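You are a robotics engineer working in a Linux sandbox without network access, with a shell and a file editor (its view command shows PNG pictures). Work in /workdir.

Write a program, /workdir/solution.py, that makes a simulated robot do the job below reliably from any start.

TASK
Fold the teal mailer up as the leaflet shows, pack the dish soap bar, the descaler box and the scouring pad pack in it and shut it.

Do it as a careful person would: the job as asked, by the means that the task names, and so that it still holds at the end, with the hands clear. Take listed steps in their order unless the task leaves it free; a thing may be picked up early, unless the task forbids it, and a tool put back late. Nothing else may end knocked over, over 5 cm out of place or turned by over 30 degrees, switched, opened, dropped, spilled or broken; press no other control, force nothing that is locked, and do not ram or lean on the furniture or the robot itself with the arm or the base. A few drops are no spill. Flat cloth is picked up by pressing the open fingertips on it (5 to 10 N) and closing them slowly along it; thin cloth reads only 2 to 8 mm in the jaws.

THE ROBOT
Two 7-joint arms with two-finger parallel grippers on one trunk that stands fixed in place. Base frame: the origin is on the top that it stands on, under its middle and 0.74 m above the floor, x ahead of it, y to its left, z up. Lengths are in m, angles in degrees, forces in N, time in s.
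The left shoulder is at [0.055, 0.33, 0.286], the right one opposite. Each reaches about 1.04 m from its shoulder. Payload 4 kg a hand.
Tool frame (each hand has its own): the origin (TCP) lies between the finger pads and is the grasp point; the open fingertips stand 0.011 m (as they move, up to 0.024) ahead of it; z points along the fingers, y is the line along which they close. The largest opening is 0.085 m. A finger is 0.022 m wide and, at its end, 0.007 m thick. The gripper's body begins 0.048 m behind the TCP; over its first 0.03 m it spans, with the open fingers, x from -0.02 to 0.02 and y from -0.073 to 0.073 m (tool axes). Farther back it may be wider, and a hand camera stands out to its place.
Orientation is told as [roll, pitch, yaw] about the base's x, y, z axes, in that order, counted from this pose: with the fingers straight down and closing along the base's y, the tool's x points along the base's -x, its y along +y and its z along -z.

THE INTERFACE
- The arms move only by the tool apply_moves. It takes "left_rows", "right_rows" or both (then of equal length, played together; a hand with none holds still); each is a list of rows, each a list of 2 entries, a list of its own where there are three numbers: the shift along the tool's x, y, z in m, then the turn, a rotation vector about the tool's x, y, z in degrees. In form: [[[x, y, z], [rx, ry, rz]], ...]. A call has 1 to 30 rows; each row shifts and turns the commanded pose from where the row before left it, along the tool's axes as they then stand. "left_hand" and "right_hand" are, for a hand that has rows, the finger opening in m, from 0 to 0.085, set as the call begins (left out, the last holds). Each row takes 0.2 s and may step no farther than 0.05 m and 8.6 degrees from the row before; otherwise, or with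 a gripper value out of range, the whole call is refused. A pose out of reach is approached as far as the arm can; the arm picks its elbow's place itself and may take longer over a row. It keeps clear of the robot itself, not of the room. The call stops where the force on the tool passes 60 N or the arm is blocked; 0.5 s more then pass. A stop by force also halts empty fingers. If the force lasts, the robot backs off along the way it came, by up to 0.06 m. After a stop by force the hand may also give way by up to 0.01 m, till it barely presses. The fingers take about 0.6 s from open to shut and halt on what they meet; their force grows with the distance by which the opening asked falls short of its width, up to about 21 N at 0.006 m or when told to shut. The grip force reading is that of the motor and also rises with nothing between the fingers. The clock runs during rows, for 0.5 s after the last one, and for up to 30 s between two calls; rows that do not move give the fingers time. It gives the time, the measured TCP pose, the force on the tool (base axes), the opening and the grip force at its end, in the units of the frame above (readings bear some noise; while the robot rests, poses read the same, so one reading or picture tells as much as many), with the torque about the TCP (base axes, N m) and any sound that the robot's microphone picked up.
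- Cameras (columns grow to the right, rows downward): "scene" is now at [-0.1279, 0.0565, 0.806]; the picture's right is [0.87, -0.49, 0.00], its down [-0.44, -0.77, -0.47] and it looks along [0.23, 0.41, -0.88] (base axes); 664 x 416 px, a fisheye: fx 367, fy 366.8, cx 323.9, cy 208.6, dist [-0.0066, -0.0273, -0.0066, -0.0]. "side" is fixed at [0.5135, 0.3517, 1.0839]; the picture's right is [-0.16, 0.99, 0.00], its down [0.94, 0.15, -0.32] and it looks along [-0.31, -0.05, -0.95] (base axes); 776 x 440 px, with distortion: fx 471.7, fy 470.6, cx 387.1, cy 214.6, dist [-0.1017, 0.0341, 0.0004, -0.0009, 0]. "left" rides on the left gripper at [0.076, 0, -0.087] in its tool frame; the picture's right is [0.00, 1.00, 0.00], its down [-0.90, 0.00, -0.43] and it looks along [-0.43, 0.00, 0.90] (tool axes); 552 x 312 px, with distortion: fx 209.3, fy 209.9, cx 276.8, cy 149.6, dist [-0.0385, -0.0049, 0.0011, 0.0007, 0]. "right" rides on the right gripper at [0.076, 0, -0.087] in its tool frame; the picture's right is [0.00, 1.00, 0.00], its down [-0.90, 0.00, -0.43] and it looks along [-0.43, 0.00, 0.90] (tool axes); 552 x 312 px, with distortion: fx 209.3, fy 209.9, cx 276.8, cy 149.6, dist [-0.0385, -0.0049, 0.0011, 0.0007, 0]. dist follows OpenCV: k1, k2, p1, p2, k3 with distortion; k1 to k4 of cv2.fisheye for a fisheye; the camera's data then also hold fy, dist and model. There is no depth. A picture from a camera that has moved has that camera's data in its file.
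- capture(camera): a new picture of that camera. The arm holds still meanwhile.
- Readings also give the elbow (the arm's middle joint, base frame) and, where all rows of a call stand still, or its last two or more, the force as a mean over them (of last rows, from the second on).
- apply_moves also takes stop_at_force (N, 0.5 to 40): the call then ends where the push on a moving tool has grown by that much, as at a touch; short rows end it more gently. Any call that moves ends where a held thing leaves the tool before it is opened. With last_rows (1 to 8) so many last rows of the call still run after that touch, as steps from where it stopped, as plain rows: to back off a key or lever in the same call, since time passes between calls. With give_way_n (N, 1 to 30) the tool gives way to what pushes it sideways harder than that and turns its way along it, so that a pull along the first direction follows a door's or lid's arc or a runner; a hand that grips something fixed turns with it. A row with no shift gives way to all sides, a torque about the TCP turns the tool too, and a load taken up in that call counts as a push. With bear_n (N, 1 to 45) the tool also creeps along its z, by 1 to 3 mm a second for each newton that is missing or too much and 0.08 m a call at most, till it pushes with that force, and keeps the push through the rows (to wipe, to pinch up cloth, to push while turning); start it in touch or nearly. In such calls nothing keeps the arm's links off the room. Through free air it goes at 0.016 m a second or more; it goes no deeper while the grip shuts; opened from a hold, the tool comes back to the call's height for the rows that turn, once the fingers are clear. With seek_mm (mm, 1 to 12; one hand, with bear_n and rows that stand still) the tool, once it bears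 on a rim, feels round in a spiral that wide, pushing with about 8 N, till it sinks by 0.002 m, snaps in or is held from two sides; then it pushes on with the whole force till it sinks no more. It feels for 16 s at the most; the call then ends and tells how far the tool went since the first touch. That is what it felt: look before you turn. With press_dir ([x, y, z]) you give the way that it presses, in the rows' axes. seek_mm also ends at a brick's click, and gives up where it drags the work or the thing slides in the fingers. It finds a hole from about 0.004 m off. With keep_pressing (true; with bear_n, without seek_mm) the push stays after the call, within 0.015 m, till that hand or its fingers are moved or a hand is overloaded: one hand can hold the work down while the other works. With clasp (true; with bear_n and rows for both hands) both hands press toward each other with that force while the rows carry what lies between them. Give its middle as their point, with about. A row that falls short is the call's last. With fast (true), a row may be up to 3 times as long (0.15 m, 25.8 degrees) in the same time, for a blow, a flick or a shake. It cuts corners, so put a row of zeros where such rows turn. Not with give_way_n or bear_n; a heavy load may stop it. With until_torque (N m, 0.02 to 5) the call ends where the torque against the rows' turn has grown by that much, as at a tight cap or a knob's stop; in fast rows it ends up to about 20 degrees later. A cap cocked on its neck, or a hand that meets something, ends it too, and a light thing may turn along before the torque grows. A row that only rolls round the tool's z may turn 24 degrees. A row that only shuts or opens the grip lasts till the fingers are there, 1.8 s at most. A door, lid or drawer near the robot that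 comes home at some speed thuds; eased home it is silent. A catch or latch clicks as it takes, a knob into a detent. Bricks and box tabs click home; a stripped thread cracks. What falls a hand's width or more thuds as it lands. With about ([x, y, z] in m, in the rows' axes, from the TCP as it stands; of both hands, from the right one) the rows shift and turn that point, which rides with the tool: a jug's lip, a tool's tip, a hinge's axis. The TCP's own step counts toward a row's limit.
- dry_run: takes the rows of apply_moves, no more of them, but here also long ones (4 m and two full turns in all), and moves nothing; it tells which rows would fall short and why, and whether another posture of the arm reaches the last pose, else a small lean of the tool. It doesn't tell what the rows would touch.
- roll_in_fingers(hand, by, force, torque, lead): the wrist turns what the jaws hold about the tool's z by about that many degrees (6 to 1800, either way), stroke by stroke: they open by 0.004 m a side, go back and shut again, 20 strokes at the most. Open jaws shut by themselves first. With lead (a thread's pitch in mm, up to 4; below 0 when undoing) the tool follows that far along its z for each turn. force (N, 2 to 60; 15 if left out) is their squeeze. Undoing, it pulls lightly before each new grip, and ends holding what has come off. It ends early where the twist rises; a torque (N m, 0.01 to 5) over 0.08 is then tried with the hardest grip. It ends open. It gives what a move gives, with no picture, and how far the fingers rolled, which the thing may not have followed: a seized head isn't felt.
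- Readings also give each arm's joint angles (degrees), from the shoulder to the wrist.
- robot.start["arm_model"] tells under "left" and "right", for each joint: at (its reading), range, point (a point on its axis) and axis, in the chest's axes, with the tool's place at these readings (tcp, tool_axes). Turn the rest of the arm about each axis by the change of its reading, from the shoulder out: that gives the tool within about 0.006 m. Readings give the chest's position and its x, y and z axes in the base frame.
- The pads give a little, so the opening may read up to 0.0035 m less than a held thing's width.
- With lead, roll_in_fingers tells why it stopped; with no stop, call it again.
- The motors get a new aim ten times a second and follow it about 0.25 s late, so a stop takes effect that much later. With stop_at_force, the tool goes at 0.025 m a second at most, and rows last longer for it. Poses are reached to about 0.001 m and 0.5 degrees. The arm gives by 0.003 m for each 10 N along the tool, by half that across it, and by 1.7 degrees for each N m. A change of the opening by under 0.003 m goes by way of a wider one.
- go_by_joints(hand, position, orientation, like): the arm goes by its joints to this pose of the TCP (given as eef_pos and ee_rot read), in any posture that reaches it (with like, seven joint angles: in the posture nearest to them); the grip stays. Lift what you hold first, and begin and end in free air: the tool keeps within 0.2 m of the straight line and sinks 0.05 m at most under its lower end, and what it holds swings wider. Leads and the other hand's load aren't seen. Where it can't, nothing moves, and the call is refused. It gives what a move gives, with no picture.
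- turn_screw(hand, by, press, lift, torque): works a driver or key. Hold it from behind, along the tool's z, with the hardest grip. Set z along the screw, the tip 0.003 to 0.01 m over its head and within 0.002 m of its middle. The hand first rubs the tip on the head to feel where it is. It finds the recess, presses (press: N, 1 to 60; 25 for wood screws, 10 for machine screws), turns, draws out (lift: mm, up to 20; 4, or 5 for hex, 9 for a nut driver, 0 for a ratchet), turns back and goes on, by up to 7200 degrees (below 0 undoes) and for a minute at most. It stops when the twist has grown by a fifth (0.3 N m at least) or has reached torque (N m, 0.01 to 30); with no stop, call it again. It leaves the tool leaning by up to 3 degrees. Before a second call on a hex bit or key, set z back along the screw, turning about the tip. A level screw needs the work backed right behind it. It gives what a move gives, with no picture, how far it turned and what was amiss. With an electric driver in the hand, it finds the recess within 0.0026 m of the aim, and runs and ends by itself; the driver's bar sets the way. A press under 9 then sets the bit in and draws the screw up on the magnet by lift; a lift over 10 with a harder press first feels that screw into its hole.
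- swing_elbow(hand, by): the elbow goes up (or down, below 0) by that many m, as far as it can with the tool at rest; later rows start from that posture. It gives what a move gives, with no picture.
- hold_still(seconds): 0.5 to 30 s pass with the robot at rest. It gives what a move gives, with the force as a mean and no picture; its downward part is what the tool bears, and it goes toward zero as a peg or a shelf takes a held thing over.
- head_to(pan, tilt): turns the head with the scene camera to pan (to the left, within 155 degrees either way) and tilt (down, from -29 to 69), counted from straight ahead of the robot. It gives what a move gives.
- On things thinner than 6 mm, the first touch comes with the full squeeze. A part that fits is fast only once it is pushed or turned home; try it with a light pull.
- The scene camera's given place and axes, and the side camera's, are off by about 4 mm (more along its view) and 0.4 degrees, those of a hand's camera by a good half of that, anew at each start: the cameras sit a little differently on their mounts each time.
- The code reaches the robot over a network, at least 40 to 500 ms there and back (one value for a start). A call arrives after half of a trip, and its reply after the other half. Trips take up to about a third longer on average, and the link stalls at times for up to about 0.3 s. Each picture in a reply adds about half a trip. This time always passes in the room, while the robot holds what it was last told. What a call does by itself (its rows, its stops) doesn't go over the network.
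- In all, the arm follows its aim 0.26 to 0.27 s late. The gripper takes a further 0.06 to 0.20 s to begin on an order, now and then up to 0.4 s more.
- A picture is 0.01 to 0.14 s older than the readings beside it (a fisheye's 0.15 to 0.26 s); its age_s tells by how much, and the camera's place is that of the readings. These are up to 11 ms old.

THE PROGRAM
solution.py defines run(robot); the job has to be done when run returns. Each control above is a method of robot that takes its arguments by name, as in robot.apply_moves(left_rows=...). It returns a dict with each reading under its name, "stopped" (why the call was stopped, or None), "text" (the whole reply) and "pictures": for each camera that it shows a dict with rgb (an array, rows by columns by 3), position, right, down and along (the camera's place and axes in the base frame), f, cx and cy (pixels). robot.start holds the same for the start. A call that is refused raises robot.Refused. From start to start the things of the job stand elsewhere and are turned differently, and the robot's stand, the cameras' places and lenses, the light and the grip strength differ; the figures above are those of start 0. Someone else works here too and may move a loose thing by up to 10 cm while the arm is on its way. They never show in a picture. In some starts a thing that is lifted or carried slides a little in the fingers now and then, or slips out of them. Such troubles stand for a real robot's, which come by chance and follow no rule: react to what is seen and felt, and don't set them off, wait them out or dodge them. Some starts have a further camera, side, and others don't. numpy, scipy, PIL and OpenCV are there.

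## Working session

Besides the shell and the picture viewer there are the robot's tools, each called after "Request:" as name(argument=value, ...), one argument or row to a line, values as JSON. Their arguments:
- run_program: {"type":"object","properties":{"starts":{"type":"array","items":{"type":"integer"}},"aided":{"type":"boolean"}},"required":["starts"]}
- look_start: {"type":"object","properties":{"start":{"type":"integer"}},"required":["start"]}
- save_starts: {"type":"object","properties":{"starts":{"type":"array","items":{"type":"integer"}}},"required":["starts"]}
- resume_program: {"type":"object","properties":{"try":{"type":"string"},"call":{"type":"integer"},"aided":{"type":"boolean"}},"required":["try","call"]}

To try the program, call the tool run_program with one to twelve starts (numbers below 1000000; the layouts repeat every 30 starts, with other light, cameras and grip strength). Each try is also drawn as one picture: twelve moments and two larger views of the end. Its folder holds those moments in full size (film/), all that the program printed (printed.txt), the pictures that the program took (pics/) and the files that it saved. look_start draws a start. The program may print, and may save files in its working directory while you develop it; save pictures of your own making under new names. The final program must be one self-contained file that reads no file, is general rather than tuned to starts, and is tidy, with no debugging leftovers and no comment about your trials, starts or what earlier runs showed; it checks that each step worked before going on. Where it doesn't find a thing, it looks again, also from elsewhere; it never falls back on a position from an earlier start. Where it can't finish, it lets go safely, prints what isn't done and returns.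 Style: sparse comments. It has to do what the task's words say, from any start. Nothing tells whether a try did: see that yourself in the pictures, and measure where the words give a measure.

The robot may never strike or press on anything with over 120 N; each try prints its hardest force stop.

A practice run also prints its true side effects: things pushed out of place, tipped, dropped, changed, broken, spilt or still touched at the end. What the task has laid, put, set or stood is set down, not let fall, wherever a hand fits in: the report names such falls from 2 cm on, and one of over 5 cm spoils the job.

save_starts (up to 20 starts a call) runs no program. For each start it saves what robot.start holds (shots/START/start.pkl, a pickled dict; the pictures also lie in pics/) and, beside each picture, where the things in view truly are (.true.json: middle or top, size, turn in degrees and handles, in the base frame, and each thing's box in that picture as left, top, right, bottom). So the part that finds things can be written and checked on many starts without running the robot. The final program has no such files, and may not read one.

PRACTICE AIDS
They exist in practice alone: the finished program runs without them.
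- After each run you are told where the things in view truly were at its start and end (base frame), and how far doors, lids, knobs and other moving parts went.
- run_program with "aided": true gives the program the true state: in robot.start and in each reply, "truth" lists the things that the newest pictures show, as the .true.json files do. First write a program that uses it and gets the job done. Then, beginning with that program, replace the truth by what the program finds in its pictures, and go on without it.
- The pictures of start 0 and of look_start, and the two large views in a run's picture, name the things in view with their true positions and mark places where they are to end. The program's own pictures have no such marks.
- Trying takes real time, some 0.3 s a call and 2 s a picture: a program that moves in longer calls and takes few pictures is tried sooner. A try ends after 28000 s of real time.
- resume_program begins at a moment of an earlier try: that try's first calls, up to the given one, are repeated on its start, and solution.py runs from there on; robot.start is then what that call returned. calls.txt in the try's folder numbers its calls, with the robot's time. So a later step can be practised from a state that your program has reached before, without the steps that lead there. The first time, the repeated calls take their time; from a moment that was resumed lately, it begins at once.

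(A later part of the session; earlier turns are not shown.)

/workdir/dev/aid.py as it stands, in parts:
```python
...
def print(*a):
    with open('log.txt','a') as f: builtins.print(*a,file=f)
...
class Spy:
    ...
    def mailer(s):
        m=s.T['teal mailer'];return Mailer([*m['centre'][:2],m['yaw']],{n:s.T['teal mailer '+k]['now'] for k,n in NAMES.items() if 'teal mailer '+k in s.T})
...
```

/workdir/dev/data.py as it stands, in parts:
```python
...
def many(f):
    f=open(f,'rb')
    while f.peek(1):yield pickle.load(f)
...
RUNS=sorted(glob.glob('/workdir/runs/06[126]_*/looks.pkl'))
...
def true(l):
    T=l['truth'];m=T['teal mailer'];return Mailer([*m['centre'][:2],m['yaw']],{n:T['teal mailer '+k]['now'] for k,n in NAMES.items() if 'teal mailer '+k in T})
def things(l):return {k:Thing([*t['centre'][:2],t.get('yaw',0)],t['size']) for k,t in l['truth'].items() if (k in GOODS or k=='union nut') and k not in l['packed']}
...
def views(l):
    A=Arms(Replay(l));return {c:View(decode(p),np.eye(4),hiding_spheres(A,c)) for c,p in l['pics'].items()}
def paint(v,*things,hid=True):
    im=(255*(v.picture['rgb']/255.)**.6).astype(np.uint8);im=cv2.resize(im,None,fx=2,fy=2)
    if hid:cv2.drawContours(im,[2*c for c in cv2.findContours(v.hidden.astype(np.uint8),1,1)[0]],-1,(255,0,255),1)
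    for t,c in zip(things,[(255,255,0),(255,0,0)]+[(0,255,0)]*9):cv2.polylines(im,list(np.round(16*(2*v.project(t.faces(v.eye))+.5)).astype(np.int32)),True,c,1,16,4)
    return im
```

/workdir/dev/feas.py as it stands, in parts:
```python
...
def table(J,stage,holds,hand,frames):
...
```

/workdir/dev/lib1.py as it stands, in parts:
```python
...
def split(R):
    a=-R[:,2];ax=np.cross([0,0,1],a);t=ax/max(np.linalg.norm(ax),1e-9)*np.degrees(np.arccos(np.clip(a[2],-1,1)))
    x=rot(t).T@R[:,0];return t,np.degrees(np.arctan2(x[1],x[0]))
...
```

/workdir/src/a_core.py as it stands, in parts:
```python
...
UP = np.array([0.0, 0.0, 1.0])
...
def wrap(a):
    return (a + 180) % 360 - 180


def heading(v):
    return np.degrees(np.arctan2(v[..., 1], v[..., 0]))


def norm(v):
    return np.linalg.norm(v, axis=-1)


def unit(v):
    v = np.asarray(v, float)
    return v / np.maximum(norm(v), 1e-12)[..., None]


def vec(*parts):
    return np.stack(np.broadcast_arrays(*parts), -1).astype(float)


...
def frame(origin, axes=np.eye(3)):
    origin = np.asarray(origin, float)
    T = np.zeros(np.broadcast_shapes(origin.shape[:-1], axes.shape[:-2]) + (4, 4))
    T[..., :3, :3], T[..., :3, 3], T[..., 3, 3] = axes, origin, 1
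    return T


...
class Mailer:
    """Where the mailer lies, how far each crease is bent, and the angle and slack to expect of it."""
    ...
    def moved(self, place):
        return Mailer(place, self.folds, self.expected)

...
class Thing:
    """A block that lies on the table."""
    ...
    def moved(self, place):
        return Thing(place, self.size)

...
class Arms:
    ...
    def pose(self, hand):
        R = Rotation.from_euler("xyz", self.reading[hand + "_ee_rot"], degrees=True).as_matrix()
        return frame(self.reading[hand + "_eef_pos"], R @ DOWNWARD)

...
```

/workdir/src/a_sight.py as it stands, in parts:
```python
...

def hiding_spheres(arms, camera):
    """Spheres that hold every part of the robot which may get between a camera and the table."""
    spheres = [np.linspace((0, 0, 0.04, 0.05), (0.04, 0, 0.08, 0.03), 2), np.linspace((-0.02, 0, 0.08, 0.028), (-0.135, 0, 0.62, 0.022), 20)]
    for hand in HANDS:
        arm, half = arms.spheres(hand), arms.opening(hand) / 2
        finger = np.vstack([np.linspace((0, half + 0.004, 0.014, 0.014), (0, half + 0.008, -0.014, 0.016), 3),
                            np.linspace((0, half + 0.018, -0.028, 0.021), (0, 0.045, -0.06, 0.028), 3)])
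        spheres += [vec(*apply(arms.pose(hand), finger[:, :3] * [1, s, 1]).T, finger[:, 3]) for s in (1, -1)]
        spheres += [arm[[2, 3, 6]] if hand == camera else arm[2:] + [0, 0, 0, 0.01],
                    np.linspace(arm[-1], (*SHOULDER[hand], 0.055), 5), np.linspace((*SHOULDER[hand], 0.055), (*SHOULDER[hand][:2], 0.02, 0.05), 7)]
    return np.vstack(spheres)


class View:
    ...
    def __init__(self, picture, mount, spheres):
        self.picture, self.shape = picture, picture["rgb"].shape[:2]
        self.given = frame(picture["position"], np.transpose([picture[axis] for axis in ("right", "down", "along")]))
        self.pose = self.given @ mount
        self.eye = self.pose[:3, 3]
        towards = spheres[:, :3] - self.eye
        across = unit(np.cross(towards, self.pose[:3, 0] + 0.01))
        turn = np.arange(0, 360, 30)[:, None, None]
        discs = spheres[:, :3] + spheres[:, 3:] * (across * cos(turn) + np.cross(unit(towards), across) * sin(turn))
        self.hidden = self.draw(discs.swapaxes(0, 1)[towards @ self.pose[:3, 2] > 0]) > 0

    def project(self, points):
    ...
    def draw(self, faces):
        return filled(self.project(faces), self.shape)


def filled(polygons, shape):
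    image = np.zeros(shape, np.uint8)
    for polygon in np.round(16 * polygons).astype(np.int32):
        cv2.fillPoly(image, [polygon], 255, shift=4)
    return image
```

```bash
cd /workdir; python3 - <<'E'
p='src/a_sight.py';s=open(p).read()
s=s.replace('''def hiding_spheres(''','''HUES = {"mailer": (176, 16, 0.6), "scouring pad pack": (208, 15, 0.35), "descaler box": (138, 20, 0.35)}
PITCH = 0.004
GROUND = vec(*np.meshgrid(np.arange(-0.7, 1, PITCH), np.arange(-1, 1, PITCH)), 0)


def morph(mask, operation, size):
    return cv2.morphologyEx(mask.astype(np.uint8), operation, np.ones((size, size))) > 0


def hiding_spheres(''')
s=s.replace('''        return filled(self.project(faces), self.shape)
''','''        return filled(self.project(faces), self.shape)

    def pixels_of(self, name, table, scale):
        """The pixels that have a thing's colour; scale is the size of a pixel there in mm."""
        red, green, blue = self.light
        hue, vivid, warmth = heading(vec(red - green, blue - green)), np.hypot(red - green, blue - green), red - blue
        on_table = (self.draw(table.faces(self.eye)) > 0) & ~self.hidden
        wood = warmth > np.median(np.r_[warmth[on_table & (warmth > 0.15)], 0.5]) - 0.22
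        if name in HUES:
            middle, spread, least = HUES[name]
            core = morph((np.abs(wrap(hue - middle)) < spread) & (vivid > least), cv2.MORPH_OPEN, 1 if name == "mailer" else 3)
            mask = morph(core, cv2.MORPH_DILATE, 5) & (np.abs(wrap(hue - middle)) < 2.5 * spread) & (vivid > least / 2)
        elif name == "table":
            return wood
        else:
            ground, reach = (wood & on_table | (red - green < -0.7)).astype(np.float32), (int(110 / scale) + 1,) * 2
            white = np.minimum(red, blue)
            contrast = white - cv2.blur(white * ground, reach) / (cv2.blur(ground, reach) + 1e-4)
            if name == "nut":
                return (contrast < -0.55) & ~wood & (red - green > -0.45)
            mask = (contrast > 0.4) & (red - green > -0.2) & (warmth < np.median(np.r_[warmth[wood], 0.5]) - 0.12)
        return morph(morph(mask, cv2.MORPH_CLOSE, int(4.5 / scale) * 2 + 1), cv2.MORPH_DILATE, GROW)
''')
s=s.replace('''        self.eye = self.pose[:3, 3]
''','''        self.eye = self.pose[:3, 3]
        self.light = cv2.split(np.log(cv2.GaussianBlur(np.float32(picture["rgb"]), (0, 0), 0.7) + 4))
''')
s+='''

GROW = 1


class Mask:
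    """Where a view shows a thing's colour, and where it can tell. Covers are faces that may lie before the thing."""

    def __init__(self, view, name, near, table, covers=np.zeros((0, 24, 3))):
        self.view, self.scale = view, 1000 * norm(near - view.eye) / view.picture["f"]
        seen = view.pixels_of(name, table, self.scale)
        blind = view.hidden | (view.draw(covers) > 0) | (np.max(view.light, 0) < 2.6) & (name != "nut")
        self.known = np.uint8(255) * (~blind | seen & (name in HUES))
        self.seen = self.known * seen

    def cells(self, image, size):
        step = max(round(size / self.scale), 2)
        coarse = cv2.resize(image, None, fx=1 / step, fy=1 / step, interpolation=cv2.INTER_AREA)
        return cv2.GaussianBlur(np.float32(coarse) / 255, (3, 3), 0).ravel()

    def surplus(self, model, size):
        """By cells of this size (mm), how much more the model covers than the colour does."""
        drawn = self.view.draw(model.faces(self.view.eye)) & self.known
        return self.cells(cv2.subtract(drawn, self.seen, dtype=cv2.CV_16S), size)

    def shares(self, faces):
        """How much of these faces has the colour, and how much has another."""
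        drawn = self.view.draw(faces) > 0
        return np.array([self.seen[drawn].sum(), (self.known - self.seen)[drawn].sum()]) / (255 * max(drawn.sum(), 1))

    def from_above(self, height):
        votes = np.float32(self.seen) / 127.5 - np.float32(self.known) / 255
        return cv2.remap(votes, np.float32(self.view.project(GROUND + height * UP)), None, cv2.INTER_LINEAR)


def settle(surplus, x, slack, sizes):
    """Gauss-Newton, from coarse cells to fine ones, on numbers (mm, degrees) that stray from zero by about their slack."""
    for i, size in enumerate(sizes):
        step, left = 0.17 * size * (-1) ** i, surplus(x, size)
        slopes = np.array([surplus(x + step * way, size) - left for way in np.eye(len(x))]) / step
        weighted = slopes * WEIGHT * size / (1 + (left / 0.3) ** 2)
        change = np.linalg.solve(weighted @ slopes.T + np.diag(slack ** -2), weighted @ left + x / slack ** 2)
        x = x - change / max(np.abs(change).max() / size, 1)
    return WEIGHT * size * (surplus(x, size) ** 2).sum() + ((x / slack) ** 2).sum(), x


WEIGHT = 1.6


def fit_mailer(mailer, masks):
    names = [name for name, (_, slack) in mailer.expected.items() if slack]
    angles, slack = np.reshape([mailer.expected[name] for name in names], (-1, 2)).T

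    def varied(x):
        return Mailer(mailer.place + x[:3] / [1000, 1000, 2], mailer.folds | dict(zip(names, angles + x[3:])), mailer.expected)

    def surplus(x, size):
        model = varied(x)
        return np.concatenate([mask.surplus(model, size) for mask in masks])

    cost, x = settle(surplus, np.r_[0, 0, 0, [mailer.folds[name] for name in names] - angles], np.r_[30.0, 30, 30, slack], (40, 40, 24, 24, 14, 8, 8, 6, 6))
    return cost, varied(x)


def fit_thing(thing, masks, sizes=(20, 12, 8, 8, 5, 5), lever=1):
    def varied(x):
        return thing.moved(thing.place + x / [1000, 1000, lever])

    return varied(settle(lambda x, size: np.concatenate([mask.surplus(varied(x), size) for mask in masks]), np.zeros(3), np.full(3, 20.0), sizes)[1])


def locate(model, masks, height, turns, allowed=True):
    """Tries a model all over the table. Tells how much of it shows at the best place, and the model there."""
    votes, eye = np.clip(sum(mask.from_above(height) for mask in masks), -1, 1), masks[0].view.eye
    found = []
    for turn in turns:
        faces = model.moved((*model.place[:2], turn)).faces(eye) - eye
        shadow = ((eye + faces * (height - eye[2]) / faces[..., 2:]) - model.place)[..., :2] / PITCH
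        half = int(np.abs(shadow).max()) + 6
        inside = np.float32(filled(shadow + half, (2 * half + 1,) * 2) > 0)
        around = cv2.dilate(inside, np.ones((9, 9))) - cv2.dilate(inside, np.ones((3, 3)))
        score = cv2.filter2D(votes, -1, inside, borderType=0) - cv2.filter2D(votes.clip(0), -1, around, borderType=0)
        cell = np.unravel_index(np.where(allowed, score, -np.inf).argmax(), score.shape)
        found.append((score[cell] / inside.sum(), (*GROUND[cell][:2], turn)))
    share, place = max(found)
    return share, model.moved(place)
'''
open(p,'w').write(s)
E
cat >> dev/data.py <<'E'
def table_of(l):
    n=things(l)['union nut'].place[:2];d=unit([1,-1 if min(abs(n[0]-x) for x in(.31,.36,.41))>.002 else 0]);t=np.array([-d[1],d[0]])
    return Thing([*(n-d*.275-t*.225),heading(d)],(.7,1.2,0))
def err(m,t):return np.r_[(m.place-t.place)[:2]@t.frame[:2,:2]*1e3,wrap(m.place[2]-t.place[2])]
def tint(m,*models):
    im=paint(m.view,*models,hid=False);up=lambda x:cv2.resize(x,None,fx=2,fy=2,interpolation=0)>0
    im[up(m.seen)]=im[up(m.seen)]//2+np.uint8([0,110,0]);u=up(255-m.known);im[u]=im[u]//2+np.uint8([50,0,50]);return im
E
cat > /tmp/q.py <<'E'
import sys,time;sys.path.insert(0,'/workdir/dev')
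from data import *
t0=time.time();I=[]
for f in RUNS:
    l=[l for _,l in zip(range(2),many(f))][1];V=views(l);v=V['scene'];T=things(l);tt=table_of(l)
    tab=Thing((.1,0,0),(.3,.5,0));m=Mask(v,'table',tab.frame[:3,3],tab);teal=Mask(v,'mailer',tab.frame[:3,3],tab);m.known&=~teal.seen;m.seen&=m.known
    s,tab=locate(Thing(tab.place,(.7,1.2,0)),[m],0,range(-60,61,5));tab=fit_thing(tab,[m],(40,40,20,20,10,10),8)
    s2,M=locate(Mailer((.25,-.2,0)),[teal],0.003,range(0,360,10));c,M=fit_mailer(M,[teal])
    o=[f[14:25],round(s,2),err(tab,tt).round(1),round(s2,2),err(M,true(l)).round(1)]
    p=(GROUND-tab.frame[:3,3])@tab.frame[:3,:3];ok=(np.abs(p[...,1])<.59)&(p[...,0]<.34)&(p[...,0]>-.25)
    for k,t in T.items():
        nm='nut' if k=='union nut' else k;ms=[Mask(w,nm,np.array([.25,.1,0]),tab) for w in V.values()]
        s,x=locate(Thing((.2,.2,0),t.size),ms,t.size[2],range(0,180,15) if nm!='nut' else [0],ok);x=fit_thing(x,ms);e=err(x,t);o+=[nm[:2],round(s,2),round(norm(e[:2]))]+[round(wrap(2*e[2])/2)]*(nm!='nut')
    print(*o)
print(time.time()-t0)
E
python3 /tmp/q.py
```

```text
061_start30 0.48 [ -6.6 -21.    1.3] 0.78 [-1.9 -0.2  0.1] di 0.71 754 69 de 0.84 4 0 sc 0.76 7 -6 nu 0.09 556
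061_start33 0.38 [-21.5  -2.3   0.2] 0.71 [ 8.7 10.6 -0.7] di 0.73 6 0 de 0.76 4 -1 sc 0.65 9 0 nu 0.01 432
061_start34 0.38 [ -2.9 -15.3   0.2] 0.81 [-0.9  3.2 -0.3] di 0.79 3 -1 de 0.84 4 2 sc 0.8 2 1 nu 0.0 893
061_start39 0.39 [  1.1 -28.8   0.5] 0.8 [-5.5 -2.8  0. ] di 0.67 4 2 de 0.86 4 1 sc 0.7 0 -2 nu 0.01 799
061_start49 0.42 [ -7.3 -10.3   0.6] 0.74 [0.8 2.  1. ] di 0.62 5 1 de 0.88 2 -2 sc 0.84 5 3 nu 0.01 370
061_start51 0.37 [  6.4 -13.7   1.1] 0.87 [ 1.6 -6.4  0.6] di 0.75 2 0 de 0.82 3 -1 sc 0.88 4 -4 nu 0.01 354
061_start55 0.41 [-13.3 -10.4   0.4] 0.89 [3.4 2.3 0.9] di 0.88 1 7 de 0.76 628 -19 sc 0.7 4 1 nu 0.0 577
061_start59 0.4 [ -1.5 -14.6  -0.2] 0.94 [-0.  -0.2  0.1] di 0.6 529 -46 de 0.89 4 -1 sc 0.81 6 3 nu 0.03 348
062_start61 0.37 [ 1.8 -1.7  0.3] 0.81 [ 1.4 -2.8  0.1] di 0.74 3 0 de 0.71 5 -2 sc 0.76 3 -1 nu 0.01 343
062_start63 0.39 [-14.2  -7.3   0.2] 0.71 [-0.3  4.1 -0.4] di 0.79 4 -2 de 0.83 2 1 sc 0.87 7 -3 nu 0.01 424
062_start65 0.37 [-2.7 -8.5 -0. ] 0.74 [-1.3  0.8 -0.1] di 0.86 4 2 de 0.92 2 1 sc 0.81 3 -1 nu 0.0 379
062_start68 0.38 [ -1.2 -10.1   0.1] 0.74 [ 7.9 -0.7 -0.3] di 0.77 4 -4 de 0.87 4 1 sc 0.86 5 -1 nu 0.02 353
062_start71 0.38 [-2.  -6.3  0.4] 0.72 [ 4.5  4.1 -0.2] di 0.68 6 2 de 0.88 5 0 sc 0.72 5 1 nu 0.02 379
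062_start73 0.35 [-7.6  3.5  0.9] 0.68 [5.  2.  0.2] di 0.74 7 1 de 0.81 4 2 sc 0.75 5 2 nu 0.0 524
062_start76 0.35 [ -7.4 -15.3   0.4] 0.78 [2.2 4.3 0.2] di 0.79 3 -6 de 0.86 5 0 sc 0.73 2 -2 nu 0.0 351
062_start79 0.46 [ 0.  -6.3  0.1] 0.76 [ 7.3 -4.3  0.6] di 0.85 9 2 de 0.9 9 -1 sc 0.84 9 2 nu 0.01 326
062_start81 0.35 [ 11.4 -16.4   1.7] 0.87 [-3.6 -8.1  1. ] di 0.86 2 3 de 0.77 4 3 sc 0.81 3 1 nu 0.02 340
062_start82 0.3 [  1.4 -13.7   1.2] 0.85 [-3.8 -6.5 -0.3] di 0.65 2 8 de 0.89 1 1 sc 0.84 1 1 nu 0.01 333
062_start86 0.43 [ -4.8 -13.3  -0.1] 0.7 [-1.4 -1.9 -0.1] di 0.77 2 3 de 0.87 3 -2 sc 0.69 4 -3 nu 0.01 325
062_start89 0.45 [ -3.7 -10.4   0.1] 0.92 [ 6.6 -2.1  0.1] di 0.65 3 14 de 0.83 2 0 sc 0.61 6 10 nu 0.01 353
066_start31 0.38 [2.2 0.8 0.7] 0.8 [ 4.5 -4.3  0.1] di 0.72 5 2 de 0.79 9 1 sc 0.8 6 -1 nu 0.01 344
066_start33 0.38 [-22.2  -4.2   0.1] 0.7 [ 8.4 10.2 -0.6] di 0.75 6 0 de 0.75 5 -2 sc 0.64 9 -1 nu 0.01 436
066_start35 0.37 [-8.4 -8.   0.5] 0.75 [1.6 2.6 0.3] di 0.79 3 1 de 0.81 3 0 sc 0.7 2 -3 nu 0.0 379
066_start38 0.36 [ -0.4 -16.8  -0.5] 0.77 [-4.9  2.1 -0.8] di 0.8 0 -1 de 0.82 3 0 sc 0.77 1 -1 nu 0.0 891
066_start43 0.39 [-0.1 -3.6  0.3] 0.64 [ 0.8 -6.7  0.1] di 0.79 8 0 de 0.79 5 2 sc 0.78 5 0 nu 0.01 358
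066_start46 0.33 [ -3.9 -15.4   0.3] 0.77 [1.9 1.5 0.1] di 0.84 5 -5 de 0.91 8 -3 sc 0.79 5 1 nu 0.03 538
066_start49 0.42 [ -3.9 -12.9   0.4] 0.74 [1.5 1.4 1.1] di 0.65 5 -1 de 0.88 3 -2 sc 0.83 6 3 nu 0.01 345
066_start51 0.37 [ 12.5 -11.3   1.9] 0.87 [ 0.5 -5.9  0.4] di 0.76 2 0 de 0.83 2 0 sc 0.88 4 -1 nu 0.01 348
066_start52 0.34 [12.1 -6.7  1.8] 0.82 [11.2 -7.1 -0.4] di 0.76 12 8 de 0.81 2 0 sc 0.85 7 4 nu 0.05 337
066_start56 0.41 [ 0.3  3.8 -1.4] 0.65 [-0.5 -6.  -0.3] di 0.53 5 -7 de 0.74 5 2 sc 0.78 6 0 nu 0.01 303
066_start59 0.41 [ -1.3 -16.3  -0.1] 0.95 [ 0.6 -0.1  0.2] di 0.59 528 -43 de 0.88 4 0 sc 0.81 6 -1 nu 0.02 347
066_start60 0.47 [-2.1 -2.3  1.1] 0.77 [ 5.7 -6.5 -0.2] di 0.67 743 73 de 0.82 2 0 sc 0.7 6 -13 nu 0.01 515
70.08691430091858
```

```bash
cd /workdir && ls -la . src dev && wc -l src/*.py dev/*.py
```

```text
.:
total 3928
drwxr-xr-x  10 agent agent    4096 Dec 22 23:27 .
drwxr-xr-x  22 root  root     4096 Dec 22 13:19 ..
-rw-r--r--   1 agent agent 3892299 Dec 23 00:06 a.png
drwxr-xr-x   2 agent agent    4096 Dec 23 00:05 dev
drwxr-xr-x   2 agent agent    4096 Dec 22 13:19 pics
drwxr-xr-x 111 agent agent    4096 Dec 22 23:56 runs
drwxr-xr-x  42 agent agent    4096 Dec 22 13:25 shots
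-rw-r--r--   1 agent agent   73678 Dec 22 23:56 solution.py
drwxr-xr-x   2 agent agent    4096 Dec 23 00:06 src
drwxr-xr-x   2 agent agent    4096 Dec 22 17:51 src_v1
drwxr-xr-x   3 agent agent    4096 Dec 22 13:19 start0
drwxr-xr-x   2 agent agent    4096 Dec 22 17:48 v

dev:
total 268
drwxr-xr-x  2 agent agent  4096 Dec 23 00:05 .
drwxr-xr-x 10 agent agent  4096 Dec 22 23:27 ..
-rw-r--r--  1 agent agent  7951 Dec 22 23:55 aid.py
-rw-r--r--  1 agent agent  1876 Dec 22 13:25 cam.py
-rw-r--r--  1 agent agent  2767 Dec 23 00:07 data.py
-rw-r--r--  1 agent agent    62 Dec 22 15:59 e0.py
-rw-r--r--  1 agent agent   800 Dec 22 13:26 e1.py
-rw-r--r--  1 agent agent  1331 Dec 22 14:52 e10.py
-rw-r--r--  1 agent agent  1273 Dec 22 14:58 e11.py
-rw-r--r--  1 agent agent  1602 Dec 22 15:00 e12.py
-rw-r--r--  1 agent agent   889 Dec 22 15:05 e13.py
-rw-r--r--  1 agent agent   883 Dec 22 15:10 e14.py
-rw-r--r--  1 agent agent   768 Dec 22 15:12 e15.py
-rw-r--r--  1 agent agent   694 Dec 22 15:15 e16.py
-rw-r--r--  1 agent agent   611 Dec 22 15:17 e17.py
-rw-r--r--  1 agent agent   693 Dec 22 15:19 e18.py
-rw-r--r--  1 agent agent   322 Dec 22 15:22 e19.py
-rw-r--r--  1 agent agent  1000 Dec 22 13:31 e2.py
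-rw-r--r--  1 agent agent   203 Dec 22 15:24 e20.py
-rw-r--r--  1 agent agent   696 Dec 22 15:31 e21.py
-rw-r--r--  1 agent agent   531 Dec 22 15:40 e22.py
-rw-r--r--  1 agent agent   605 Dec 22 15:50 e23.py
-rw-r--r--  1 agent agent   373 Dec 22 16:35 e24.py
-rw-r--r--  1 agent agent   302 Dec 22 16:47 e25.py
-rw-r--r--  1 agent agent   414 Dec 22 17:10 e26.py
-rw-r--r--  1 agent agent   561 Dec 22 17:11 e27.py
-rw-r--r--  1 agent agent   357 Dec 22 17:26 e28.py
-rw-r--r--  1 agent agent   513 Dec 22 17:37 e29.py
-rw-r--r--  1 agent agent   744 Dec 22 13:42 e3.py
-rw-r--r--  1 agent agent   203 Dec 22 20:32 e30.py
-rw-r--r--  1 agent agent   181 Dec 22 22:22 e31.py
-rw-r--r--  1 agent agent   497 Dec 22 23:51 e32.py
-rw-r--r--  1 agent agent   893 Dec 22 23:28 e33.py
-rw-r--r--  1 agent agent  2393 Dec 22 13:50 e4.py
-rw-r--r--  1 agent agent   712 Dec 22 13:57 e5.py
-rw-r--r--  1 agent agent  1073 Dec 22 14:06 e6.py
-rw-r--r--  1 agent agent   621 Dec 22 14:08 e7.py
-rw-r--r--  1 agent agent  1489 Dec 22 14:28 e8.py
-rw-r--r--  1 agent agent  1049 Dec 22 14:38 e9.py
-rw-r--r--  1 agent agent  3215 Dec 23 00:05 fake.py
-rw-r--r--  1 agent agent  1798 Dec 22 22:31 feas.py
-rwxr-xr-x  1 agent agent   199 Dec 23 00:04 ff
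-rw-r--r--  1 agent agent   222 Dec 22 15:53 film.py
-rwxr-xr-x  1 agent agent   239 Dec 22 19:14 fk
-rw-r--r--  1 agent agent   470 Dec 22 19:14 fsum.py
-rw-r--r--  1 agent agent   838 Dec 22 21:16 gap.py
-rw-r--r--  1 agent agent  1620 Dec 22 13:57 kin.py
-rw-r--r--  1 agent agent  1695 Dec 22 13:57 lay.py
-rwxr-xr-x  1 agent agent   466 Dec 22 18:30 lg
-rw-r--r--  1 agent agent  4900 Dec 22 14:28 lib0.py
-rw-r--r--  1 agent agent  4194 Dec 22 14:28 lib1.py
-rwxr-xr-x  1 agent agent   162 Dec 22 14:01 log
-rwxr-xr-x  1 agent agent    73 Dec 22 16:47 mk
-rw-r--r--  1 agent agent   462 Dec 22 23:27 mon.py
-rw-r--r--  1 agent agent  3444 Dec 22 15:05 old_aid.py
-rw-r--r--  1 agent agent 14879 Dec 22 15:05 old_core.py
-rw-r--r--  1 agent agent  1111 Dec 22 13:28 pics.py
-rw-r--r--  1 agent agent   839 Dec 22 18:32 rd.py
-rw-r--r--  1 agent agent  2907 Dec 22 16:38 steps.py
-rw-r--r--  1 agent agent   650 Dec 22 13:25 summ.py
-rw-r--r--  1 agent agent   339 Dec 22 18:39 times.py

src:
total 92
drwxr-xr-x  2 agent agent  4096 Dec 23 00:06 .
drwxr-xr-x 10 agent agent  4096 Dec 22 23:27 ..
-rw-r--r--  1 agent agent 21492 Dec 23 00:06 a_core.py
-rw-r--r--  1 agent agent  8958 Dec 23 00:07 a_sight.py
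-rw-r--r--  1 agent agent 17809 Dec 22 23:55 b_plan.py
-rw-r--r--  1 agent agent 27053 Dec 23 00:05 c_steps.py
   488 src/a_core.py
   169 src/a_sight.py
   330 src/b_plan.py
   497 src/c_steps.py
   126 dev/aid.py
    35 dev/cam.py
    39 dev/data.py
     3 dev/e0.py
    15 dev/e1.py
    18 dev/e10.py
    18 dev/e11.py
    26 dev/e12.py
    14 dev/e13.py
    16 dev/e14.py
    14 dev/e15.py
    12 dev/e16.py
    13 dev/e17.py
    14 dev/e18.py
     8 dev/e19.py
    20 dev/e2.py
     6 dev/e20.py
     8 dev/e21.py
     8 dev/e22.py
    10 dev/e23.py
     7 dev/e24.py
     5 dev/e25.py
     9 dev/e26.py
     9 dev/e27.py
     6 dev/e28.py
     9 dev/e29.py
    12 dev/e3.py
     5 dev/e30.py
     4 dev/e31.py
     6 dev/e32.py
    14 dev/e33.py
    32 dev/e4.py
     9 dev/e5.py
    17 dev/e6.py
    12 dev/e7.py
    18 dev/e8.py
    14 dev/e9.py
    45 dev/fake.py
    28 dev/feas.py
     3 dev/film.py
    13 dev/fsum.py
    14 dev/gap.py
    32 dev/kin.py
    22 dev/lay.py
    91 dev/lib0.py
    66 dev/lib1.py
     7 dev/mon.py
    50 dev/old_aid.py
   343 dev/old_core.py
    19 dev/pics.py
    10 dev/rd.py
    37 dev/steps.py
     9 dev/summ.py
     7 dev/times.py
  2891 total
```

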